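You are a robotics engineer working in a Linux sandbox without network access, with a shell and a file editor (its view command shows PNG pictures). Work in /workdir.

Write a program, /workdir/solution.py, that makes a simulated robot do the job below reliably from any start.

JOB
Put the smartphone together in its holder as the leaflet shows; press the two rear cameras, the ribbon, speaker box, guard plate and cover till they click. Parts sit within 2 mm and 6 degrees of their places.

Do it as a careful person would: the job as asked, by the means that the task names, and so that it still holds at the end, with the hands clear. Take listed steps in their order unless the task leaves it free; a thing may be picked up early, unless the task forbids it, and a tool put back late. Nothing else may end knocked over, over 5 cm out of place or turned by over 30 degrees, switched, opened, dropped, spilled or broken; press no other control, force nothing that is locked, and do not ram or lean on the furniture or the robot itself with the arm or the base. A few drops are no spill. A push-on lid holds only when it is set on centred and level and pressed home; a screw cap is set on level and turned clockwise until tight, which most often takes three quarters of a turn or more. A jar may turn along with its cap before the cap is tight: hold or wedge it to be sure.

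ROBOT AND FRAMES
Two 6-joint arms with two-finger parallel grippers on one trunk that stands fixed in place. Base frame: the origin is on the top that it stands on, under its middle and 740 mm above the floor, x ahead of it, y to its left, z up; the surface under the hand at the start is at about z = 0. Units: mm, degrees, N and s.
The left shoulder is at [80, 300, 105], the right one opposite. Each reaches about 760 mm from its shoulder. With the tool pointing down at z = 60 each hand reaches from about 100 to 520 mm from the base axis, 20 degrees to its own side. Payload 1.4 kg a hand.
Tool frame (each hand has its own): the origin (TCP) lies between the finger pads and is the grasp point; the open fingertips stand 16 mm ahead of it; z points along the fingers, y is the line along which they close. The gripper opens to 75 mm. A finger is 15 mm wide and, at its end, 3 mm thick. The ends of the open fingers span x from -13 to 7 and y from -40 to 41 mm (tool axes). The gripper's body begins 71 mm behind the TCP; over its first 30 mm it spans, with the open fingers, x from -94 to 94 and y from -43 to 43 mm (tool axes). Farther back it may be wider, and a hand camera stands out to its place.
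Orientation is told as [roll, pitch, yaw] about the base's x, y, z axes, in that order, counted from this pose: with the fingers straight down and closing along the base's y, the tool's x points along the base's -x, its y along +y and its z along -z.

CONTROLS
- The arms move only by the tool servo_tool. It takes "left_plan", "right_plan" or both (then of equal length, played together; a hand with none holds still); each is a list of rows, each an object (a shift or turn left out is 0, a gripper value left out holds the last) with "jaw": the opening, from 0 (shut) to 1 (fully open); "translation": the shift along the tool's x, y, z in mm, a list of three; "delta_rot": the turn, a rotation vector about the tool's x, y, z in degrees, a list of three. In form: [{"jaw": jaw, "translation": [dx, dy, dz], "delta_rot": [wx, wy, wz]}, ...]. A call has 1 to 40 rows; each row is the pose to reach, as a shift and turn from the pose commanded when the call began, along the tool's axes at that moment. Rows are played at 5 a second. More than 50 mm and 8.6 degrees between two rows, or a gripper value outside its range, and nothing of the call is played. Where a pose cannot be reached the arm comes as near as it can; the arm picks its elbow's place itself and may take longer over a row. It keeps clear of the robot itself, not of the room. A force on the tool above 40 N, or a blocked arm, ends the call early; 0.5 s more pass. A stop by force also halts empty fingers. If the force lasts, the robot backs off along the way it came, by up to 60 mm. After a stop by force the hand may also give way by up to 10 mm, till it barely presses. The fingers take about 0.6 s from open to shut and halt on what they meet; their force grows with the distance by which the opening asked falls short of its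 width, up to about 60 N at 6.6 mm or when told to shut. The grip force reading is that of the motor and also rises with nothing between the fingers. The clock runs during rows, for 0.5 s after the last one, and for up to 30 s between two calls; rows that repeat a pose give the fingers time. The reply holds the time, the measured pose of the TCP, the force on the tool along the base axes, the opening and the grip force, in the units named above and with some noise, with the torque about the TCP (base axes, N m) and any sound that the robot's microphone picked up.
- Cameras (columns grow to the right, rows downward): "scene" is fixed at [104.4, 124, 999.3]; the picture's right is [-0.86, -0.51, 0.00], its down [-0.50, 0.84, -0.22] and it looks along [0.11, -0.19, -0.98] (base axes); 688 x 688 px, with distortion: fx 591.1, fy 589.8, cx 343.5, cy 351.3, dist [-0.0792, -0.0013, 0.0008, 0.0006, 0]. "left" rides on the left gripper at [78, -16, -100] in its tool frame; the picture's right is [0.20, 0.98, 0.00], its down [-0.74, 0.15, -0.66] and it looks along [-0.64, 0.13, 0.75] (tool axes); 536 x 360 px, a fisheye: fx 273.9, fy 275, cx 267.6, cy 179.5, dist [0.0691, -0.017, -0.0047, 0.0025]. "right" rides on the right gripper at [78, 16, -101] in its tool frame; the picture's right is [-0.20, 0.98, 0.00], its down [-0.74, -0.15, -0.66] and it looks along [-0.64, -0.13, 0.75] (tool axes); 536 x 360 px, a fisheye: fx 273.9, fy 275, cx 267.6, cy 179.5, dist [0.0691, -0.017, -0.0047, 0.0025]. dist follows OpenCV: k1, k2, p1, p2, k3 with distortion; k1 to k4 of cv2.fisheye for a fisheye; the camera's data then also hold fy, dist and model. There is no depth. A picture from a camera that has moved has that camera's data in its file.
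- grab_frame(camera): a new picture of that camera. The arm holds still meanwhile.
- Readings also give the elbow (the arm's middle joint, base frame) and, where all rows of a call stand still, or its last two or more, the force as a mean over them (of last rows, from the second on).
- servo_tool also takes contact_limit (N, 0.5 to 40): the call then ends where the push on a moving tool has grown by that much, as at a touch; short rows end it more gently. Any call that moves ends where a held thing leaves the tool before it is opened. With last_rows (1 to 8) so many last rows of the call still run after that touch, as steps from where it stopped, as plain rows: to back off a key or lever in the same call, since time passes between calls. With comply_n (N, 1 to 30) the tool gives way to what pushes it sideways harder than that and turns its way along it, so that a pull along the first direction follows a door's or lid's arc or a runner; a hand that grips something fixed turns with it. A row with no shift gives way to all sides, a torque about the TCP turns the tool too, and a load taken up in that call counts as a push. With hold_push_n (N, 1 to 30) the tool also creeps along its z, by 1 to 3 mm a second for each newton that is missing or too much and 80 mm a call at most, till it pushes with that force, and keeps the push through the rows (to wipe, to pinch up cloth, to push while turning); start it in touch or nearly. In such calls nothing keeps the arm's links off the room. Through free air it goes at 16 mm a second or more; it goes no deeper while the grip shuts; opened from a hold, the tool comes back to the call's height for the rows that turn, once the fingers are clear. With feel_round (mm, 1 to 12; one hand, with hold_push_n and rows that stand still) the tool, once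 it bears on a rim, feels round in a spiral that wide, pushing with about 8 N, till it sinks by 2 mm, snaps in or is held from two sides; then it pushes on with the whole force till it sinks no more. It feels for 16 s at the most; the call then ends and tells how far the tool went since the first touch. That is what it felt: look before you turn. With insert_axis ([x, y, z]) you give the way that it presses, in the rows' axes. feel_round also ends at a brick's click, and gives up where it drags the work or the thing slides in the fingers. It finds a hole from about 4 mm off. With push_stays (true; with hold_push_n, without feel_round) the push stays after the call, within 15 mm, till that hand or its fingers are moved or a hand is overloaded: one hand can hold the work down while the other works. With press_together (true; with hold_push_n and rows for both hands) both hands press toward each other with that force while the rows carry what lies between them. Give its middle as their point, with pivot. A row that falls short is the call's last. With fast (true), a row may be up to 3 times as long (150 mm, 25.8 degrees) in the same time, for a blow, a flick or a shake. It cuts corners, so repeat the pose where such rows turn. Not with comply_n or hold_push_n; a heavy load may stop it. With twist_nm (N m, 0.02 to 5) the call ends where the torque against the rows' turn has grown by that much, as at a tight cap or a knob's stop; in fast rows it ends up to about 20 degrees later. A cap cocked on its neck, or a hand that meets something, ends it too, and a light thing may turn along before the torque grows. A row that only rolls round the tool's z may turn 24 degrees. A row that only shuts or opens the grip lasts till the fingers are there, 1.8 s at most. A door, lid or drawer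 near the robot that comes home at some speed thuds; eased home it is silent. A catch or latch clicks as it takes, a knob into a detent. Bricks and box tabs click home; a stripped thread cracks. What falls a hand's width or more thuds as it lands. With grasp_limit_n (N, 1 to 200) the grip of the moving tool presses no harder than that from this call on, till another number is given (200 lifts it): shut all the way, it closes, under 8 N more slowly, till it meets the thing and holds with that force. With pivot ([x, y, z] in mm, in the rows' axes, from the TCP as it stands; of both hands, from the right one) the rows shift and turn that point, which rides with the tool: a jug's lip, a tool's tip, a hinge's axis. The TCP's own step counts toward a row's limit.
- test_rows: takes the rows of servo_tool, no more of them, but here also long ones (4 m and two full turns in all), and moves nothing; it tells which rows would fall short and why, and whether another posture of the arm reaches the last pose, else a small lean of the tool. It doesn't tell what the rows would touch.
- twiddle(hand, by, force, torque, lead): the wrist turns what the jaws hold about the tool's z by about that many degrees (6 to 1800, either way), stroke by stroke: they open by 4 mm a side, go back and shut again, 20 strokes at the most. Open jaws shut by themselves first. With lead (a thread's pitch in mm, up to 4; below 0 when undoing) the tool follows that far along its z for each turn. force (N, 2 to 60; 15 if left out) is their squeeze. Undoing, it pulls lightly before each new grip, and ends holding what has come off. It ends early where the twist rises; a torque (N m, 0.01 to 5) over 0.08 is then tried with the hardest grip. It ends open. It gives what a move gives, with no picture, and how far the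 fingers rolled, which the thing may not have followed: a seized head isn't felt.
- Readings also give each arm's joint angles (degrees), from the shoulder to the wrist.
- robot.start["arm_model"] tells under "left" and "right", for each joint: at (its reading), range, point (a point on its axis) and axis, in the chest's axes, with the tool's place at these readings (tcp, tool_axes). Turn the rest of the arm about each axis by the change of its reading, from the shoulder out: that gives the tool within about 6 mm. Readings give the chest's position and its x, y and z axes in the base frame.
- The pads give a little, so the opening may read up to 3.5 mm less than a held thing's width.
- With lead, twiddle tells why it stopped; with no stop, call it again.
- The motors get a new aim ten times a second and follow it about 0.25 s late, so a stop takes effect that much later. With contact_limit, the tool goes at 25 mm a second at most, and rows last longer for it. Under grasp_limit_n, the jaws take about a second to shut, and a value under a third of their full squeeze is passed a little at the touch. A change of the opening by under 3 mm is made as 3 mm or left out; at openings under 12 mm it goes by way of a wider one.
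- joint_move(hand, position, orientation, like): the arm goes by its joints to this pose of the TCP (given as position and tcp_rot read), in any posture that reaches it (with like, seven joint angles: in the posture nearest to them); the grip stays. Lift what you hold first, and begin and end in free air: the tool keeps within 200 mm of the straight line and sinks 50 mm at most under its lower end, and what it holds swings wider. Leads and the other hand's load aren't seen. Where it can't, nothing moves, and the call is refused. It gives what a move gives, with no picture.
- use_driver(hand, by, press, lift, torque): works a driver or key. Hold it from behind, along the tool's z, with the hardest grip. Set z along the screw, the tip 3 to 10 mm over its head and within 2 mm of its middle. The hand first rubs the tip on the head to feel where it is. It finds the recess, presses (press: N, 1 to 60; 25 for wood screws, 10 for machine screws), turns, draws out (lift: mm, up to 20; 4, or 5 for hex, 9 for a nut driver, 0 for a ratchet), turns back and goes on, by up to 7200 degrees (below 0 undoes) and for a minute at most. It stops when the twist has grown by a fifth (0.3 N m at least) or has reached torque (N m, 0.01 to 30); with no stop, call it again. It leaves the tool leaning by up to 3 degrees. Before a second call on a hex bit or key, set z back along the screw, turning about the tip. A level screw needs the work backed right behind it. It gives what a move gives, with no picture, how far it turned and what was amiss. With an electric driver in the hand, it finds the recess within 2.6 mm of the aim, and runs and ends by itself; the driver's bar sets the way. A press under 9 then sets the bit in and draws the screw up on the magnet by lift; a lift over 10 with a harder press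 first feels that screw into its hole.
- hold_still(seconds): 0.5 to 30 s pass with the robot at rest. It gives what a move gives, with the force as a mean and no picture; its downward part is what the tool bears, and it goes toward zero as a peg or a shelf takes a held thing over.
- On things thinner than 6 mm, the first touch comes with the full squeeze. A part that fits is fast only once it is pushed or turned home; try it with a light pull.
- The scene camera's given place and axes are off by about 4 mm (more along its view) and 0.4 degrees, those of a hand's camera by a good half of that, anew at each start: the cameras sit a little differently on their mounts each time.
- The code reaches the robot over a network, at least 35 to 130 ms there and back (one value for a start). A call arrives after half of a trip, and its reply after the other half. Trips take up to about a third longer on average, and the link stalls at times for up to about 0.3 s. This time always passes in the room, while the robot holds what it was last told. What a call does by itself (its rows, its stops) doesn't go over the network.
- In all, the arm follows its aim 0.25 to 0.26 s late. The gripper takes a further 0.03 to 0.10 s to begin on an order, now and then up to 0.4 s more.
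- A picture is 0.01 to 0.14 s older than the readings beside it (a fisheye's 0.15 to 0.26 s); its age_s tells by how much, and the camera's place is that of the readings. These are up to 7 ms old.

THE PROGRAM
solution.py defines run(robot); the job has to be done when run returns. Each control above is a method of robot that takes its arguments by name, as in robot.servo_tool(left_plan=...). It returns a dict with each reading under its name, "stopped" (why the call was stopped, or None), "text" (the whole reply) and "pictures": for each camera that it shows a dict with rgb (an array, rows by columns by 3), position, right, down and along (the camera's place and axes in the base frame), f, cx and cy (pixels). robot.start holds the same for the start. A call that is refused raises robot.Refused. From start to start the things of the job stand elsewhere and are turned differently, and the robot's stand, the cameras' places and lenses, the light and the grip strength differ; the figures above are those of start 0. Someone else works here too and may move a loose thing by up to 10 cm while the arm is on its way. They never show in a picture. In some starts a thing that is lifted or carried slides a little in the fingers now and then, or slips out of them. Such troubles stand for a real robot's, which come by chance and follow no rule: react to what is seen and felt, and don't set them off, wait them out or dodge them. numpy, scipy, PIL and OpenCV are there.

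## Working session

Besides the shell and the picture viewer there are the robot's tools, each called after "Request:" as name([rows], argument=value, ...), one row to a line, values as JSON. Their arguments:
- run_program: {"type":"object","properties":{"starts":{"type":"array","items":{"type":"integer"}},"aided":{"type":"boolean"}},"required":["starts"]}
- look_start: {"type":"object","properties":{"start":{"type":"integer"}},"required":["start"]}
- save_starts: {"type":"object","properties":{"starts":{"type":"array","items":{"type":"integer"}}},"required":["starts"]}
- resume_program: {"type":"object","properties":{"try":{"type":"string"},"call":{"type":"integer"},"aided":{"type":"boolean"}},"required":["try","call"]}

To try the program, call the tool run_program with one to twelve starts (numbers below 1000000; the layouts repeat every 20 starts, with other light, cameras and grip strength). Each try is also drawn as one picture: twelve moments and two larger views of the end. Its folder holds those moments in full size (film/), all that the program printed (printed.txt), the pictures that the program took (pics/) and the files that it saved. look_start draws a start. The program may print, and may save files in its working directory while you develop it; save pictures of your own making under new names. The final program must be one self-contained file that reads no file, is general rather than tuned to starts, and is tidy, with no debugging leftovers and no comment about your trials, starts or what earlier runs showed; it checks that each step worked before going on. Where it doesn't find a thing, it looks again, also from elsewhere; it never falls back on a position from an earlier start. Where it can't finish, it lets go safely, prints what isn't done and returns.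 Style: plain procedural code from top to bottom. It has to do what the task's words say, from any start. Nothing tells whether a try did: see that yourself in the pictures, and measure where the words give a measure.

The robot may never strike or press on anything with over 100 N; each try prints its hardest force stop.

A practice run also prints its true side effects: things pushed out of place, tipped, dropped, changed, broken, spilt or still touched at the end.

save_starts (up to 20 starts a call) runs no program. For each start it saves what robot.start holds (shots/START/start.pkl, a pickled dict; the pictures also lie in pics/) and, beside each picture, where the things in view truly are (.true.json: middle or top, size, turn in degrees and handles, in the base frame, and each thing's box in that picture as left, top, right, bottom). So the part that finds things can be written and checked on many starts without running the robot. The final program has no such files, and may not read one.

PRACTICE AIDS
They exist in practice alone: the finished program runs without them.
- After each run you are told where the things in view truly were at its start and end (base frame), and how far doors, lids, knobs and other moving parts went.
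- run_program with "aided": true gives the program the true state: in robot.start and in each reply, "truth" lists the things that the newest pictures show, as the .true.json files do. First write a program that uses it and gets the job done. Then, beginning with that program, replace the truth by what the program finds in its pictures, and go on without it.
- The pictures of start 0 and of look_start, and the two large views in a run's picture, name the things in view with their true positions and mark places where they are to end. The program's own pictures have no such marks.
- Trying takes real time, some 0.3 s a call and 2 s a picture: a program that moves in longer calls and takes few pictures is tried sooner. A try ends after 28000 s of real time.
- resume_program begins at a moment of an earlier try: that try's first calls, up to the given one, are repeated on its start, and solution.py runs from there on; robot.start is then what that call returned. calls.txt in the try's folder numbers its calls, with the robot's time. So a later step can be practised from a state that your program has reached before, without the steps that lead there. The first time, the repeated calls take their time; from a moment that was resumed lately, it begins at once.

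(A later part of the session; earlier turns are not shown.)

```bash
cd /workdir && cat src/10_geometry.py src/20_models.py src/30_vision.py
```

```text
from itertools import islice, product

import cv2
import numpy as np
from scipy.ndimage import gaussian_filter1d
from scipy.optimize import linprog
from scipy.spatial import ConvexHull
from scipy.spatial.transform import Rotation


    """The thing named is not where it was thought to be."""


class Mishap(Exception):
    """A step did not work."""


# ---------------------------------------------------------------- poses


def pose(shift=(0, 0, 0), turn=(0, 0, 0)):
    """4 x 4 pose from a shift (mm) and a rotation vector (degrees)."""
    T = np.eye(4)
    T[:3, :3] = cv2.Rodrigues(np.radians(np.array(turn, float)))[0]
    T[:3, 3] = shift
    return T


def flat(x, y, z=0.0, yaw=0.0):
    return pose((x, y, z), (0, 0, yaw))


def inv(T):
    return np.linalg.inv(T)


def apply(T, points):
    return np.asarray(points, float) @ T[:3, :3].T + T[:3, 3]


def turn_of(T):
    return np.degrees(cv2.Rodrigues(T[:3, :3].copy())[0].ravel())


def gap_to(A, B):
    """Shift and turn, along the outer axes, that take pose B to pose A."""
    return np.r_[A[:3, 3] - B[:3, 3], turn_of(A @ inv(B))]


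def yaw_of(T):
    return np.degrees(np.arctan2(T[1, 0], T[0, 0]))


def tilt_of(T):
    return np.degrees(np.arccos(np.clip(T[2, 2], -1, 1)))


def wrap(angle, period=360):
    return (angle + period / 2) % period - period / 2


# ---------------------------------------------------------------- solid models


def solid(corners, colour, side=None, rims=()):
    """A convex solid: its planes, bounding ball, colours and the outlines worth tracking.

    A colour with a fourth number, 1, is that of a metal, which may look much brighter or darker."""
    corners, top = np.array(corners, float), np.r_[colour, 0.0][:4]
    middle = (corners.min(0) + corners.max(0)) / 2
    return {'planes': np.unique(ConvexHull(corners).equations.round(6), axis=0), 'middle': middle,
            'radius': np.linalg.norm(corners - middle, axis=1).max(), 'rims': rims, 'top': top,
            'side': top * (0.6, 0.6, 0.6, 1) if side is None else np.r_[side, 0.0][:4]}


def prism(outline, z0, z1, colour, side=None):
    foot, top = (np.c_[outline, np.full(len(outline), z)] for z in (z0, z1))
    return [solid(np.r_[foot, top], colour, side, (top, foot) if z1 - z0 > 0.7 else (top,))]


def box(x0, x1, y0, y1, z0, z1, colour, side=None):
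    return prism([(x0, y0), (x1, y0), (x1, y1), (x0, y1)], z0, z1, colour, side)


def block(width, depth, z0, z1, colour, side=None, x=0, y=0):
    return box(x - width / 2, x + width / 2, y - depth / 2, y + depth / 2, z0, z1, colour, side)


def disc(x, y, radius, z0, z1, colour, side=None):
    a = np.arange(20) * np.pi / 10
    return prism(np.c_[x + radius * np.cos(a), y + radius * np.sin(a)], z0, z1, colour, side)


def rounded(width, depth, radius):
    a = np.radians([90 * k + b for k in range(4) for b in (0, 22.5, 45, 67.5, 90)])
    signs = np.repeat([(1, 1), (-1, 1), (-1, -1), (1, -1)], 5, axis=0)
    return signs * (width / 2 - radius, depth / 2 - radius) + radius * np.c_[np.cos(a), np.sin(a)]


def clipped(width, depth, cut, corner):
    """A rectangle with one corner (0 to 3, counter-clockwise from -x, -y) cut off."""
    points = np.roll([(-1, -1), (1, -1), (1, 1), (-1, 1)], -corner, axis=0) * (width / 2, depth / 2)
    ends = [points[0] + cut * np.sign(points[k] - points[0]) for k in (3, 1)]
    return np.r_[ends, points[1:]]


def ring(outer, inner, z0, z1, colour, side=None):
    n = len(outer)
    return [s for k in range(n) for s in prism([outer[k], outer[(k + 1) % n], inner[(k + 1) % n], inner[k]], z0, z1, colour, side)]


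def pocket(x, y, width, depth, wall, z0, z1, colour, side=None):
    signs = np.array([(-1, -1), (1, -1), (1, 1), (-1, 1)])
    inner = signs * (width / 2, depth / 2) + (x, y)
    return ring(inner + signs * wall, inner, z0, z1, colour, side)


def model(solids, spacing):
    """Solids together with points, about `spacing` apart, along their outlines."""
    points, tangents = [], []
    for rim in (rim for s in solids for rim in s['rims']):
        for a, b in zip(rim, np.roll(rim, -1, axis=0)):
            length = np.linalg.norm(b - a)
            if length >= 1.7 or len(rim) >= 10:
                n = max(1, int((length - 1) / spacing))
                points += [a + (b - a) * (k + 1) / (n + 1) for k in range(n)]
                tangents += [(b - a) / length] * n
    return {'solids': solids, 'points': np.array(points), 'tangents': np.array(tangents)}


# ---------------------------------------------------------------- the things of the job
# All in mm. The holder and the rests have their origin on the table, parts under their middle; x runs from the
# phone's top to its bottom end.

WOOD, RED, BLUE, GREY, BLACK = (175, 135, 85), (175, 75, 50), (55, 78, 108), (155, 152, 150), (38, 37, 36)
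STEEL, GOLD, COPPER, SLATE, TEAL = (165, 163, 160, 1), (170, 135, 62), (175, 122, 86), (92, 94, 96), (42, 108, 116)
GREEN, NAVY, LENS, PALE, CREAM = (42, 98, 62), (45, 95, 125), (28, 40, 76), (165, 167, 163), (185, 172, 148)
TAPE, WHITE, RUBBER, BRONZE = (75, 73, 70), (190, 187, 178), (48, 46, 44), (150, 135, 115)
DIM, DARK, SHADE = (85, 83, 82), (54, 53, 52), (27, 26, 26)
FLOOR = 11
# The pockets of the frame: x, y, width and depth.
POCKETS = {'large camera': (-62.3, 23.2, 14, 14), 'small camera': (-47.5, 23.2, 11, 11), 'coin motor': (58, 24.2, 11, 11),
           'selfie camera': (-64.8, 8.6, 9, 9), 'ear speaker': (-64.8, -6.7, 9, 15)}

SHAPES = {
    'holder': model(
        block(220, 150, 0, 1.2, RED) + block(183.9, 89.8, 1, 7.9, BLUE, BLUE)
        + [s for x in (-1, 1) for y in (-1, 1) for s in disc(85 * x, 38 * y, 3, 8, 9.4, STEEL)]
        + [s for x in (-1, 1) for y in (-1, 1) for s in block(24, 7, 7, 10.4, BLUE, BLUE, x=50 * x, y=36.9 * y)]
        + [s for x in (-1, 1) for s in block(7, 44, 7, 10.4, BLUE, BLUE, x=76 * x)], 5),
    'frame': model(
        prism(rounded(143, 65, 9), 9, FLOOR, GREY)
        + ring(rounded(144.3, 66, 8.1), rounded(140, 61.8, 6.1), 9, 14.7, DARK, SHADE)
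        + [s for y in (-1, 1) for s in block(55, 10, FLOOR, FLOOR + 0.1, TAPE, x=9.5, y=14 * y)]
        + box(-27.1, -25.5, -32, 32, FLOOR, 13.4, DARK, SHADE) + box(44.3, 45.8, -32, 32, FLOOR, 13.5, DARK, SHADE)
        + box(-26, 45, 28.6, 32, FLOOR, 13.6, GREY) + box(-26, 45, -32, -28.5, FLOOR, 13.4, GREY)
        + box(45, 71, 16.5, 18, FLOOR, 13.4, DARK, SHADE)
        + prism([(-71, -15), (-71, -27), (-66, -32), (-59.4, -32), (-59.4, -15)], FLOOR, 12.8, DARK, SHADE)
        + [s for y in (-19.8, -26.9) for s in disc(-65.1, y, 1.7, 12, 14.0, GOLD)]
        + [s for place in POCKETS.values() for s in pocket(*place, 0.65, FLOOR, 12.1, DARK, SHADE)]
        + [s for x, y, width, depth in POCKETS.values() for s in block(width, depth, FLOOR, FLOOR + 0.03, DIM, x=x, y=y)
           + block(width - 1.2, depth - 1.2, FLOOR, FLOOR + 0.06, (135, 133, 131), x=x, y=y)], 2.5),
    'coin motor': model(disc(0, 0, 5, 0, 2.6, BRONZE, BRONZE) + disc(0, 0, 3.6, 2.2, 2.7, (190, 60, 52)), 1),
    'selfie camera': model(block(8, 8, 0, 2.4, BLACK) + block(8, 8, 2.4, 2.7, GOLD + (1,)), 1),
    'ear speaker': model(block(8, 14, 0, 2.5, BLACK) + block(5.7, 11, 2.2, 2.7, (115, 115, 118, 1)), 1),
    'socket board': model(
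        prism(clipped(23.7, 47, 3.2, 1), 0, 0.6, GREEN)
        + box(-11.6, -4, 4.3, 12.5, 0, 2.3, BLACK) + box(4.4, 11.3, 3.2, 11.3, 0, 2.5, STEEL)
        + block(4.2, 9.7, 0, 1.9, BLACK, x=-7.1, y=-12.6) + block(1.1, 9.4, 1.5, 2, GOLD, x=-7.1, y=-12.6), 2),
    'motherboard': model(
        block(31.7, 45.9, 0, 0.5, NAVY, y=-7.8) + box(2.8, 15.9, 15, 31, 0, 0.5, NAVY)
        + box(-15.2, 15, -10.7, 4, 0, 2.4, STEEL) + box(4.8, 13.5, 17.2, 28, 0, 2.1, STEEL)
        + box(-13.8, 2, -27.8, -12.7, 0, 2.1, COPPER)
        + block(4.6, 10.4, 0, 2.2, BLACK, x=9.4, y=-20.2) + block(1.2, 9.4, 1.8, 2.3, GOLD, x=9.4, y=-20.2), 2),
    'small camera': model(
        block(10, 10, 0, 5, DARK, SHADE) + disc(0, 0, 3.6, 4, 6.4, DARK, SHADE) + disc(0, 0, 2.3, 6.1, 6.6, LENS), 1),
    'large camera': model(
        block(13, 13, 0, 0.6, BLACK) + block(12.3, 12.3, 0.6, 5.8, (175, 173, 170, 1), (130, 130, 128, 1))
        + disc(0, 0, 5.3, 5, 7, BLACK) + disc(0, 0, 4, 6.7, 7.2, LENS), 1),
    'pouch battery': model(
        block(68.4, 55.4, 0, 3.75, (160, 165, 168, 1)) + box(-34.3, -26.5, -27.9, 27.9, 0, 3.8, (200, 170, 35))
        + box(-33.5, -28.5, 12.1, 21.1, 3.6, 4.2, BLACK), 3),
    'link ribbon': model(
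        block(80, 10.1, 1, 1.4, (215, 150, 90, 1))
        + [s for x in (-1, 1) for s in block(5.7, 11.1, -1.1, 1.4, STEEL, BLACK, x=42.5 * x)], 2),
    'guard plate': model(
        prism(clipped(31.7, 45.4, 4.2, 0), 0, 1.1, SLATE)
        + box(-11.1, 11.9, -18.1, -5.1, 1, 1.4, COPPER) + pocket(4, 8, 14.3, 14.3, 0.7, 0, 2.3, BLACK), 2),
    'speaker box': model(
        prism(clipped(23.7, 42.9, 4.5, 2), 0, 1.75, (48, 47, 45)) + box(-6.4, 7.5, 2, 17, 1.6, 2.2, STEEL)
        + [s for x in (-1, 1) for s in disc(7 * x, -17, 1.5, 1.6, 2.2, GOLD)], 2),
    'finger reader': model(disc(0, 0, 6.15, 0, 2.2, TAPE, (140, 138, 135, 1)) + disc(0, 0, 5.55, 1.9, 2.4, WHITE), 1),
    'rear cover': model(
        prism(rounded(146.8, 68.9, 9.3), 0, 6.8, TEAL, (28, 62, 62))
        + prism(rounded(32.1, 17.4, 3.4) + (-55.5, 23.3), 6, 8.4, BLACK)
        + disc(-62.3, 23.3, 5.6, 8.2, 8.8, STEEL) + disc(-62.3, 23.3, 4.4, 8.3, 8.9, LENS)
        + disc(-47.5, 23.3, 4.2, 8.2, 8.8, STEEL) + disc(-47.5, 23.3, 3.1, 8.3, 8.9, LENS), 3),
}
# Each part's rest, its place there, and the size and offset of the pedestal under it.
ON_REST = {
    'coin motor': ('large rest', (52, 70, 11.8), (5.1, 5.1, 0)),
    'socket board': ('large rest', (-41.9, -15.2, 11.8), (14.3, 29.4, 0.2)),
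    'pouch battery': ('large rest', (-32, 70, 11.8), (47.5, 36.9, 0)),
    'link ribbon': ('large rest', (0, -85, 10.5), (65.1, 6.4, 0)),
    'speaker box': ('large rest', (38, -14.9, 11.8), (14.2, 27.6, 0)),
    'selfie camera': ('small rest', (0, -15, 11.8), (4.1, 4.1, 0)),
    'ear speaker': ('small rest', (-55, -15, 11.8), (4.1, 8.4, 0)),
    'motherboard': ('small rest', (-42.2, 71, 11.8), (19.3, 31.5, -5.7)),
    'small camera': ('small rest', (35, -80, 11.8), (6, 6, 0)),
    'large camera': ('small rest', (-40, -80, 11.8), (8.2, 8.2, 0)),
    'guard plate': ('small rest', (38, 68, 11.8), (19.5, 30.9, 1.1)),
    'finger reader': ('small rest', (55, -15, 11.8), (7.1, 7.1, 0)),
}


def rest(name, colour):
    pedestals = [block(width, depth, 4, 11, colour, x=x, y=y + offset)[0]
                 for where, (x, y, _), (width, depth, offset) in ON_REST.values() if where == name]
    return model(block(169.1, 229.1, 0, 4, colour) + pedestals, 3)


RESTS = {'small rest': rest('small rest', PALE), 'large rest': rest('large rest', CREAM)}
SHAPES.update(RESTS)

# A finger's cross-sections: z, then x of its far and near side, how far its far side stands back, and its thickness.
FINGER_CUTS = ((15.0, -3.8, 6.5, 0, 2.7), (10.1, -9.5, 6.5, 0, 3.7), (-12.0, -29.4, 6.5, 0.9, 7.5),
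               (-50, -60.7, 6.6, 2.8, 23.2), (-72, -60.7, 6.6, 2.8, 34))
TIP = FINGER_CUTS[0][0]


def finger(side):
    cuts = [np.array([(far, side * back, z), (near, 0, z), (near, side * thick, z), (far, side * (back + 1.5), z)])
            for z, far, near, back, thick in FINGER_CUTS]
    return model([solid(np.r_[a, b], RUBBER, RUBBER, (np.r_[a[:2], b[1::-1]], np.r_[a[2:], b[:1:-1]]) if a[0, 2] > -40 else ())
                  for a, b in zip(cuts, cuts[1:])], 1.5)


FINGERS = {side: finger(side) for side in (-1, 1)}
PALM = model(box(-30, 18, -62, 62, -130, -64, RUBBER, RUBBER), 50)


# ---------------------------------------------------------------- cameras


def project(lens, X):
    """Pixels of points given in the camera's axes."""
    d = lens['dist']
    r = np.hypot(X[..., 0], X[..., 1]) + 1e-9
    if lens['model'] == 'fisheye':
        a = np.arctan2(r, X[..., 2])
        s = a * (1 + a * a * (d[0] + a * a * (d[1] + a * a * (d[2] + a * a * d[3])))) / r
        x, y = X[..., 0] * s, X[..., 1] * s
    else:
        z = np.maximum(X[..., 2], r * 0.7)
        x, y = X[..., 0] / z, X[..., 1] / z
        q = x * x + y * y
        s = 1 + q * (d[0] + q * (d[1] + q * d[4]))
        x, y = x * s + 2 * d[2] * x * y + d[3] * (q + 2 * x * x), y * s + d[2] * (q + 2 * y * y) + 2 * d[3] * x * y
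    return np.stack([lens['f'] * x + lens['cx'], lens['fy'] * y + lens['cy']], -1)


def rays_of(lens, pixels):
    """Unit rays through the pixels of a hand camera."""
    d = lens['dist']
    x, y = (pixels[..., 0] - lens['cx']) / lens['f'], (pixels[..., 1] - lens['cy']) / lens['fy']
    r = np.hypot(x, y) + 1e-9
    a = r
    for _ in range(5):
        a = r / (1 + a * a * (d[0] + a * a * (d[1] + a * a * (d[2] + a * a * d[3]))))
    return np.stack([x / r * np.sin(a), y / r * np.sin(a), np.cos(a)], -1)


def camera_pose(picture):
    T = np.eye(4)
    T[:3, :3] = Rotation.from_matrix(np.array([picture['right'], picture['down'], picture['along']]).T).as_matrix()
    T[:3, 3] = picture['position']
    return T


def in_picture(view, pixels):
    return ((pixels > 4) & (pixels < np.array(view['image'].shape[1::-1]) - 5)).all(-1)


def sample(image, pixels):
    pixels = pixels.astype(np.float32)
    return cv2.remap(image, pixels[..., 0], pixels[..., 1], cv2.INTER_CUBIC, borderMode=cv2.BORDER_REPLICATE)


def cast(rays, bodies):
    """Colour, distance and body number met by each ray. Bodies are (model, pose in the camera's axes)."""
    shape = rays.shape[:-1]
    rays = rays.reshape(-1, 3)
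    colour = np.tile(np.r_[WOOD, 0.0], (len(rays), 1))
    depth, owner = np.full(len(rays), np.inf), np.full(len(rays), -1)
    for number, (body, T) in enumerate(bodies):
        eye, local = inv(T)[:3, 3], rays @ T[:3, :3]
        for s in body['solids']:
            away = s['middle'] - eye
            clear = away @ away - s['radius'] ** 2
            near = np.flatnonzero(local @ away > np.sqrt(clear)) if clear > 0 else np.arange(len(rays))
            if not len(near):
                continue
            normals = s['planes'][:, :3]
            slope = normals @ local[near].T + 1e-12
            t = -(normals @ eye + s['planes'][:, 3])[:, None] / slope
            entries = np.where(slope < 0, t, -np.inf)
            enter, leave = entries.max(0), np.where(slope > 0, t, np.inf).min(0)
            hit = (enter < leave) & (enter > 0) & (enter < depth[near])
            on_top = normals[entries[:, hit].argmax(0), 2] > 0.9
            depth[near[hit]], owner[near[hit]] = enter[hit], number
            colour[near[hit]] = np.where(on_top[:, None], s['top'], s['side'])
    return colour.reshape(shape + (4,)), depth.reshape(shape), owner.reshape(shape)


# ---------------------------------------------------------------- fitting models to edges

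GAMMA = 2.0  # blur acts on the light itself, so bright areas grow at the cost of dark ones


def edge_scores(view, bodies, movers, reach, blur=0.8):
    """How well the picture matches the models across each visible edge point of the bodies `movers`, for
    shifts of up to `reach` pixels."""
    lens = view['lens']
    X = np.concatenate([apply(bodies[k][1], bodies[k][0]['points']) for k in movers])
    along = np.concatenate([bodies[k][0]['tangents'] @ bodies[k][1][:3, :3].T for k in movers])
    at = project(lens, X)
    keep = np.flatnonzero(in_picture(view, at))
    distance = np.linalg.norm(X[keep], axis=1)
    keep = keep[cast(X[keep] / distance[:, None], bodies)[1] > distance - 0.05]
    if len(keep) < 3:
        return None
    X, at = X[keep], at[keep]
    along = project(lens, X + 0.1 * along[keep]) - at
    along /= np.linalg.norm(along, axis=1, keepdims=True) + 1e-9
    across = along[:, ::-1] * (1, -1)
    step = blur / 2
    half = np.arange(-8.5, 9) * step
    colours = cast(rays_of(lens, at[:, None] + half[:, None] * across[:, None]), bodies)[0]
    colours = np.array([colours[..., :3] * (1 + shine * colours[..., 3:]) for shine in (-0.4, 0.25)])
    own = np.linalg.norm(colours[:, :, 9] - colours[:, :, 8], axis=2)
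    expected = np.diff(gaussian_filter1d(colours ** GAMMA, 2.2, axis=2, mode='nearest') ** (1 / GAMMA), axis=2)
    window = np.exp(-0.5 * (np.arange(-8, 9) / 4.0) ** 2)[:, None]
    n = int(np.ceil(reach / step))
    line = at[:, None] + (np.arange(-8.5 - n, 9 + n) * step)[:, None] * across[:, None]
    seen = sum(sample(view['image'], line + k * blur * along[:, None]) for k in (-1, 0, 1)) / 3
    seen = np.diff(gaussian_filter1d(seen, 2 * np.sqrt(max(0.1, 1 - (0.8 / blur) ** 2)), axis=1, mode='nearest'), axis=1)
    seen = np.lib.stride_tricks.sliding_window_view(seen, 17, axis=1)
    strength = np.sqrt((window * expected ** 2).sum((2, 3))) + 1e-6
    match = (np.einsum('nsck,vnkc->vns', seen, window * expected) / strength[..., None]).max(0)
    energy = np.einsum('nsck,k->ns', seen ** 2, window[:, 0])
    good = ((own > 20) & (strength > 6)).any(0)
    if good.sum() < 3:
        return None
    return {'X': X[good], 'at': at[good], 'across': across[good], 'step': step,
            'match': match[good], 'score': (match / np.sqrt(energy + 30))[good]}


def pixel_shifts(view, edges, T):
    """Pixels by which each edge point moves across its edge per mm and degree of pose T, in T's own axes."""
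    columns = []
    for unit in np.eye(6) * 0.01:
        moved = apply(T @ pose(unit[:3], unit[3:]) @ inv(T), edges['X'])
        columns.append(((project(view['lens'], moved) - edges['at']) * edges['across']).sum(1) / 0.01)
    return np.array(columns).T


def nearest_peaks(edges, guess, radius):
    """Shift, in pixels, and score of the best match within `radius` of each guess."""
    match, step = edges['match'], edges['step']
    shifts = (np.arange(match.shape[1]) - match.shape[1] // 2) * step
    peak = np.zeros(match.shape, bool)
    peak[:, 1:-1] = (match[:, 1:-1] >= match[:, :-2]) & (match[:, 1:-1] > match[:, 2:])
    merit = np.where(peak & (edges['score'] > 0.45), edges['score'], 0) * np.maximum(0, 1 - ((shifts - guess[:, None]) / radius) ** 2)
    k, rows = np.clip(merit.argmax(1), 1, len(shifts) - 2), np.arange(len(match))
    a, b, c = (match[rows, k + j] for j in (-1, 0, 1))
    fine = np.clip(0.5 * (a - c) / np.minimum(a - 2 * b + c, -1e-6), -1, 1)
    return shifts[k] + fine * step, np.where(merit[rows, k] > 0, edges['score'][rows, k], 0)


def best_guess(edges, spread, reach):
    """The change of pose, of many tried, under which the most edge points find a match."""
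    J, merits = edges['shifts'], np.maximum(edges['score'], 0) ** 2
    scale = np.minimum(spread, reach / 2 / (np.sqrt((J ** 2).mean(0)) + 1e-6))
    best, last, rng = np.zeros((1, 6)), merits.shape[1] - 1, np.random.default_rng(0)
    for shrink in (1, 0.5, 0.25, 0.12):
        tries = np.r_[best, best[rng.integers(len(best), size=1500)] + rng.normal(size=(1500, 6)) * scale * shrink]
        k = np.clip(np.rint(tries @ J.T / edges['step']).astype(int) + last // 2, 0, last)
        merit = merits[np.arange(len(J)), k].mean(1) - 0.004 * ((tries / spread) ** 2).sum(1)
        best = tries[np.argsort(-merit)[:12]]
    return best[0]


def fit(views, bodies, movers, pivot, spread, reach):
    """The motion of the bodies `movers`, as one, that lays their edges on those of the pictures.

    `spread` is the doubt about their pose (3 x mm, 3 x degrees) in the axes of `pivot`, and `reach` how many pixels
    away edges are sought. Also returns the share of the edge points that were confirmed."""
    spread, total, motion = np.maximum(spread, 1e-3), np.zeros(6), np.eye(4)
    for r in [r for r in (reach, reach / 3) if r > 3.5] + [3.0, 1.6]:
        found = []
        for view in views:
            to_camera = inv(view['camera'])
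            posed = [(body, to_camera @ motion @ T if k in movers else to_camera @ T) for k, (body, T) in enumerate(bodies)]
            edges = edge_scores(view, posed + view['blockers'], movers, r + 1, max(0.8, r / 10))
            if edges is not None:
                found.append({**edges, 'shifts': pixel_shifts(view, edges, to_camera @ motion @ pivot)})
        if not found:
            return motion, 0.0
        edges = {key: np.concatenate([e[key] for e in found]) for key in ('match', 'score', 'shifts')}
        J, edges['step'] = edges['shifts'], found[0]['step']
        change = best_guess(edges, spread, r) if r == reach and r > 3.5 else np.zeros(6)
        for radius in np.geomspace(min(r, 4.0), max(1.0, min(r, 4.0) / 2.5), 5):
            shift, score = nearest_peaks(edges, J @ change, radius * 1.3)
            miss = shift - J @ change
            weight = score ** 3 / (1 + (miss / (radius / 3)) ** 2) / 0.4 ** 2
            normal = J.T @ (weight[:, None] * J) + np.diag(spread ** -2.0)
            change = np.linalg.solve(normal, J.T @ (weight * shift) - total / spread ** 2)
        motion, total = motion @ pivot @ pose(change[:3], change[3:]) @ inv(pivot), total + change
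    return motion, np.mean((score > 0.6) & (abs(miss) < 0.7))


# ---------------------------------------------------------------- searching a picture


def hues(image):
    """Red and blue as against green, and brightness, on a scale on which the light only adds a constant."""
    logs = np.log(np.maximum(image, 0) + 20).astype(np.float32)
    return np.dstack([logs[..., 0] - logs[..., 1], logs[..., 2] - logs[..., 1], logs[..., 1] / 2])


def tints(image, valid, width):
    """The hues of an image as differences from the surroundings."""
    planes = hues(image) * valid[..., None]
    weight = cv2.GaussianBlur(valid.astype(np.float32), (0, 0), width) + 1e-4
    return ((planes - cv2.GaussianBlur(planes, (0, 0), width) / weight[..., None]) * valid[..., None]).astype(np.float32)


def ground_grid(half, step):
    x, y = np.meshgrid(*(np.arange(-int(h / step), int(h / step) + 1) * step for h in half))
    return np.dstack([x, y, np.zeros_like(x)])


def search(view, bodies, area, half, count, ground=WOOD):
    """Where the bodies, posed about their common origin, are seen within `half` (x, y) of the pose `area` and on
    its plane, in any heading. Returns the poses of the `count` best matches, the best first."""
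    size = abs(np.concatenate([apply(T, body['points']) for body, T in bodies])).max(0)
    step = max(0.6, np.sqrt(size[0] * size[1]) / 20)
    grid = ground_grid(size[:2] + 5 * step, step / 3)
    rays = grid - (0, 0, 3000)
    colours, _, owner = cast(rays / np.linalg.norm(rays, axis=2, keepdims=True), [(b, pose((0, 0, -3000)) @ T) for b, T in bodies])
    colours = cv2.GaussianBlur(np.where(owner[..., None] < 0, ground, colours[..., :3]), (0, 0), 2.5)
    reach = int(np.hypot(*size[:2]) / step) + 6
    points = ground_grid(np.array(half) + reach * step, step)
    X = apply(inv(view['camera']) @ area, points + (0, 0, size[2] * 0.7))
    at = project(view['lens'], X)
    valid = in_picture(view, at) & (X[..., 2] > 0.4 * np.linalg.norm(X, axis=2))
    if view['blockers']:
        clear = cast(X / np.linalg.norm(X, axis=2, keepdims=True), view['blockers'])[2] < 0
        valid &= cv2.erode(clear.astype(np.uint8), np.ones((3, 3))) > 0
    image = tints(cv2.GaussianBlur(sample(cv2.GaussianBlur(view['image'], (0, 0), 0.8), at), (0, 0), 0.6), valid, 5)
    energy = (image ** 2).sum(2)
    best, heading = -1.0, 0
    for yaw in range(-180, 180, 6):
        spots = apply(flat(0, 0, 0, -yaw), ground_grid([(reach + 0.5) * step] * 2, step))[..., :2] * 3 / step
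        inside = (abs(spots) < np.array(grid.shape[1::-1]) // 2).all(2)
        pattern = tints(sample(colours, spots + np.array(grid.shape[1::-1]) // 2), inside, 5)
        own = (pattern ** 2).sum()
        local = np.maximum(cv2.matchTemplate(energy, inside.astype(np.float32), cv2.TM_CCORR), 0)
        score = cv2.matchTemplate(image, pattern, cv2.TM_CCORR) / np.sqrt(own * (local + 0.1 * own))
        best, heading = np.maximum(best, score), np.where(score > best, yaw, heading)
    found = []
    for _ in range(count):
        row, column = np.unravel_index(best.argmax(), best.shape)
        found.append(area @ flat(*points[row + reach, column + reach], heading[row, column]))
        cv2.circle(best, (int(column), int(row)), int(max(min(size[:2]), 8) / step), -1, -1)
    return found
```

```bash
cd /workdir && cat src/40_arms.py src/50_moves.py
```

```text
# ---------------------------------------------------------------- arms

DOWN = np.diag([-1.0, 1.0, -1.0, 1.0])
FULL_GAP = 75.0
STIFFNESS = np.array([1.4, 1.4, 1.4, 0.17, 0.17, 0.17])  # N m per degree


def tool_pose(reply, side):
    T = pose(reply[side + '_position'])
    T[:3, :3] = Rotation.from_euler('xyz', reply[side + '_tcp_rot'], degrees=True).as_matrix()
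    return T @ DOWN


def make_arm(robot, side, things):
    spec, chest = robot.start['arm_model'][side], np.array(robot.start['chest position'])
    joints = [k for k, axis in enumerate(spec['axis']) if any(axis)]
    axes, tool = np.array(spec['axis'])[joints], pose(chest + spec['tcp'])
    tool[:3, :3] = Rotation.from_matrix(np.array(spec['tool_axes']).T).as_matrix()
    arm = {'robot': robot, 'side': side, 'things': things, 'sees': {}, 'clicks': 0, 'parked': False, 'tool': tool,
           'chance': np.random.default_rng(0),
           'axes': axes / np.linalg.norm(axes, axis=1, keepdims=True), 'points': np.array(spec['point'])[joints] + chest,
           'zero': np.array(spec['at'])[joints], 'limits': np.array(spec['range'])[joints]}
    arm['joints'] = arm['zero']
    note(arm, robot.start)
    arm['aim'], arm['trail'] = arm['joints'], {-1: np.zeros(6), 1: np.zeros(6)}
    arm['mount'] = inv(arm['pose']) @ camera_pose(robot.start['pictures'][side])
    return arm


def forward(arm, q):
    """The tool's pose at the joint angles q, and the fingertips' shift and turn per degree of each joint."""
    T, axes, points = np.eye(4), [], []
    for axis, point, angle in zip(arm['axes'], arm['points'], q - arm['zero']):
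        axes.append(T[:3, :3] @ axis)
        points.append(apply(T, point))
        step = pose(turn=axis * angle)
        step[:3, 3] = point - step[:3, :3] @ point
        T = T @ step
    T = T @ arm['tool']
    return T, np.c_[np.radians(np.cross(axes, apply(T, (0, 0, TIP)) - points)), axes].T


def inverse(arm, goal, q=None):
    """Joint angles that put the tool at `goal`, or None."""
    if q is None:
        away = goal[:2, 3] - arm['points'][0, :2]
        heading, sense = np.degrees(np.arctan2(away[1], away[0])), arm['axes'][0, 2]
        q = np.array([heading * sense, 35, 90, 55, 90, wrap(heading - yaw_of(goal @ DOWN)) * sense])
    tip = pose((0, 0, TIP))
    for _ in range(25):
        T, J = forward(arm, q)
        miss = gap_to(goal @ tip, T @ tip)
        if abs(miss).max() < 0.002:
            return np.r_[q[:5], wrap(q[5])]
        step = np.linalg.solve(J.T @ J + 1e-4 * np.eye(6), J.T @ miss)
        q = q + step * min(1, 20 / abs(step).max())
    return None


def friction(arm, q):
    """Degrees by which each joint trails its aim; at the shoulder this grows with the reach."""
    return np.array([0.37, -0.195 * forward(arm, q)[1][2, 1], 0.88, 0.58, 0.68, 0.6])


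def from_foot(arm, T):
    """Level distance of a pose from the axis on which the arm stands."""
    return np.linalg.norm(T[:2, 3] - arm['points'][0, :2])


def leeway(arm, q):
    """Degrees, or steps of 3 mm, that the joints keep from their limits and the hand from the arm's own foot."""
    if q is None:
        return -np.inf
    return min((q - arm['limits'][:, 0]).min(), (arm['limits'][:, 1] - q).min(), 2 * (146 - q[2]),
               (from_foot(arm, forward(arm, q)[0] @ arm['mount']) - 82) / 3)


def clicked(reply):
    return 'snap' in reply['text'] or 'click' in reply['text']


def note(arm, reply):
    side = arm['side']
    arm['pose'], arm['gap'], arm['squeeze'] = tool_pose(reply, side), reply[side + '_finger_gap'], reply[side + '_finger_force']
    arm['clicks'] += clicked(reply)
    q = inverse(arm, arm['pose'], arm['joints'])
    arm['joints'] = np.delete(reply[side + '_joint angles'], 2) if q is None else q


def order(arm, control, **arguments):
    """Use one of the robot's controls and take note of its readings."""
    try:
        reply = getattr(arm['robot'], control)(**arguments)
    except arm['robot'].Refused as refusal:
        raise Mishap(refusal)
    note(arm, reply)
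    return reply


def gripping(arm, width):
    return width - 2.4 < arm['gap'] < width + 1 and arm['squeeze'] > 3


def play(arm, aims, gap=None, **options):
    """Send the arm through a list of joint aims, a row each.

    Raises Gone if the held part slips out, and Mishap if the move is cut short in any other way."""
    path = [arm['aim']]
    for q in np.clip(aims, *(arm['limits'] + (0.3, -0.3)).T):
        way = gap_to(forward(arm, q)[0], forward(arm, path[-1])[0])
        count = 1 + int(max(np.linalg.norm(way[:3]) / 46, np.linalg.norm(way[3:]) / 8.2))
        path += list(np.linspace(path[-1], q, count + 1)[1:])
    for first in range(1, len(path), 40):
        start, rows = forward(arm, arm['aim'])[0], []
        for q in path[first:first + 40]:
            step = inv(start) @ forward(arm, q)[0]
            rows.append({'translation': step[:3, 3].tolist(), 'delta_rot': turn_of(step).tolist()})
            if gap is not None:
                rows[-1]['jaw'] = float(np.clip(gap / FULL_GAP, 0, 1))
        reply = order(arm, 'servo_tool', **{arm['side'] + '_plan': rows}, **options)
        trouble = reply['stopped'] or 'out of reach' in reply['text'] and 'out of reach'
        arm['aim'], arm['parked'] = arm['joints'] if trouble else q, False
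        if held_by(arm) and gap is None and not gripping(arm, arm['grip']['width']):
            raise Gone(held_by(arm))
        if trouble:
            raise Mishap(trouble)


def reset_aim(arm, q):
    """Tell the arm its pose outright, so that the rows that follow start from a known aim."""
    T = forward(arm, q)[0]
    angles = Rotation.from_matrix((T @ DOWN)[:3, :3]).as_euler('xyz', degrees=True)
    order(arm, 'joint_move', hand=arm['side'], position=T[:3, 3].tolist(), orientation=angles.tolist(), like=np.insert(q, 2, 0).tolist())
    arm['aim'] = q


def steps(arm, start, end, stride):
    """Joint angles from `start` to `end`, with the tool's height changing evenly and no step too long."""
    heights = [forward(arm, q)[0][2, 3] for q in (start, end)]
    count = 1
    while True:
        path, poses = [], [forward(arm, start)[0]]
        for t in np.arange(1, count + 1) / count:
            q = start + (end - start) * t
            T = forward(arm, q)[0]
            T[2, 3] = np.interp(t, (0, 1), heights)
            level = inverse(arm, T, q)
            path.append(level if leeway(arm, level) > 1 else q)
            poses.append(forward(arm, path[-1])[0])
        gaps = np.array([gap_to(a, b) for a, b in zip(poses, poses[1:])])
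        excess = max(np.linalg.norm(gaps[:, :3], axis=1).max() / stride, np.linalg.norm(gaps[:, 3:], axis=1).max() / 7.5)
        if excess <= 1:
            return path
        count = max(count + 1, int(np.ceil(count * excess)))


def glide(arm, stops, stride=36.0):
    """Aims that take the arm from where it stands through the stops, each joint led by as much as it trails."""
    aims, lead = [], np.zeros(6)
    here = stuck = arm['joints']
    for stop in stops:
        for q in steps(arm, here, stop, stride):
            moving = abs(q - stuck) > 0.1
            before, lead = lead, np.where(moving, np.sign(q - stuck) * friction(arm, q), lead)
            aims += [here + lead] * int(abs(lead - before)[1:4].max() > 0.5) + [q + lead]
            here, stuck = q, np.where(moving, q, stuck)
    return aims


# ---------------------------------------------------------------- moves

CRUISE = 66.0  # height of the TCP on its way
RUN_UP = 7.0  # length of the slow descent that ends a move


def raised(T, by):
    return pose((0, 0, by)) @ T


def drawn_to(arm, T, distance):
    way = T[:2, 3] - arm['points'][0, :2]
    return flat(*way * (distance / np.linalg.norm(way) - 1)) @ T


def within_reach(arm, goal):
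    """Joint angles for `goal`, or for the nearest pose that lies more in the middle of the reach and is turned less."""
    distance = from_foot(arm, goal)
    for shift in range(0, 200, 6):
        q = inverse(arm, drawn_to(arm, goal, distance + shift * np.sign(300 - distance)))
        if q is not None:
            q[5] = np.clip(q[5], arm['limits'][5, 0] + 3, arm['limits'][5, 1] - 3)
        if leeway(arm, q) > 2:
            return q
    return arm['joints']


def route(arm, goal):
    """Stops on the way to `goal`: up to cruising height, round the arm's own foot and down, unless it is close by."""
    way = gap_to(goal, arm['pose'])
    if np.linalg.norm(way[:2]) < 8 + 0.5 * abs(way[2]) and np.linalg.norm(way[3:]) < 10:
        return []
    ends = []
    for T in (arm['pose'], goal):
        above = raised(T, max(0, CRUISE - T[2, 3]))
        ends.append([above] * int(T[2, 3] < CRUISE - 8) + [drawn_to(arm, above, 215)] * int(from_foot(arm, T) < 195))
    return [within_reach(arm, T) for T in ends[0] + ends[1][::-1]]


def travel(arm, goal, gap=None):
    aims = glide(arm, route(arm, goal) + [within_reach(arm, goal)])
    play(arm, aims + aims[-1:] * 2, gap)


def rise(arm, height, gap=None):
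    """Lift the tool straight up."""
    aims = glide(arm, [within_reach(arm, raised(arm['pose'], height))], max(2.0, height / 5))
    play(arm, aims + aims[-1:], gap)


def jaws(arm, gap, rows=3, **options):
    play(arm, [arm['joints']] * rows, gap, **options)


def run_up(arm, q):
    """A joint motion that brings the fingertips straight down to q, and in which every joint turns."""
    J = forward(arm, q)[1][:3]
    options = []
    for elbow in (-1.2, 1.2):
        turn = np.array([1.0, 0, elbow, 0, 0, 1.0])
        turn[[1, 3, 4]] = np.linalg.solve(J[:, [1, 3, 4]], (0, 0, -RUN_UP) - J @ turn)
        options.append(turn)
    return max(options, key=lambda turn: min(abs(turn[[1, 3]])))


def leaning_to(arm, goal):
    """Joint angles for `goal`, with the hand leaning a little about the fingertips if a joint is at its limit."""
    tip = apply(goal, (0, 0, TIP))
    axis = np.cross((0, 0, 1), tip - arm['points'][0])
    for angle in sorted(range(-7, 8), key=abs):
        q = inverse(arm, pose(tip, axis * angle / np.linalg.norm(axis)) @ pose(-tip) @ goal)
        if leeway(arm, q) > 2:
            return q
    raise Mishap('out of reach')


def settle(arm, goal, gap=None, learn=0.7):
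    """Come down on `goal` slowly and with all joints turning the same way each time, so friction and play repeat."""
    q = leaning_to(arm, goal)
    turn = run_up(arm, q)
    lead, trail = np.sign(turn) * friction(arm, q), arm['trail'][np.sign(turn[2])]
    ramp = [q - turn - lead + trail] * 2 + [q - turn * t + lead + trail for t in (1.15, 0.92, 0.69, 0.46, 0.23, 0, 0)]
    stops = route(arm, raised(goal, RUN_UP)) + [q - turn] * int(np.linalg.norm(gap_to(goal, arm['pose'])[:3]) > 6)
    play(arm, glide(arm, stops) + ramp, gap)
    trail += learn * np.clip(q - arm['joints'], -1, 1)


def lean(arm, force):
    """Joint offsets with which the fingertips push with `force` (N along the base's axes)."""
    torque = np.degrees(forward(arm, arm['joints'])[1][:3].T @ force) / 1000
    return torque / STIFFNESS + np.sign(torque) * friction(arm, arm['joints']) * (0, 1, 1, 0, 0, 0)


def ease(arm, aim, rows=4, **options):
    """Shift the aim slowly to `aim` and stay there a moment."""
    play(arm, list(np.linspace(arm['aim'], aim, rows + 1)[1:]) + [aim] * 2, **options)


def back_off(arm):
    """After a mishap, bring the hand up into free air."""
    if not arm['parked']:
        try:
            rise(arm, max(CRUISE + 5 - arm['pose'][2, 3], 5))
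            reset_aim(arm, within_reach(arm, arm['pose']))
        except (Mishap, Gone):
            pass


def park(arm):
    """Draw the hand in and swing it out to its own side, clear of the other arm and of the scene camera's view."""
    if not arm['parked']:
        x, y = arm['points'][0, :2]
        heading = np.degrees(np.arctan2(arm['pose'][1, 3] - y, arm['pose'][0, 3] - x))
        drawn_in, aside = (flat(x, y, 0, angle) @ flat(210, 0, 130) @ DOWN for angle in (heading, np.sign(y) * 55))
        play(arm, glide(arm, route(arm, drawn_in) + [within_reach(arm, drawn_in), within_reach(arm, aside)]))
        reset_aim(arm, within_reach(arm, aside))
        arm['parked'] = True


def clear_way(arms, arm):
    for other in arms:
        if other is not arm:
            park(other)
```

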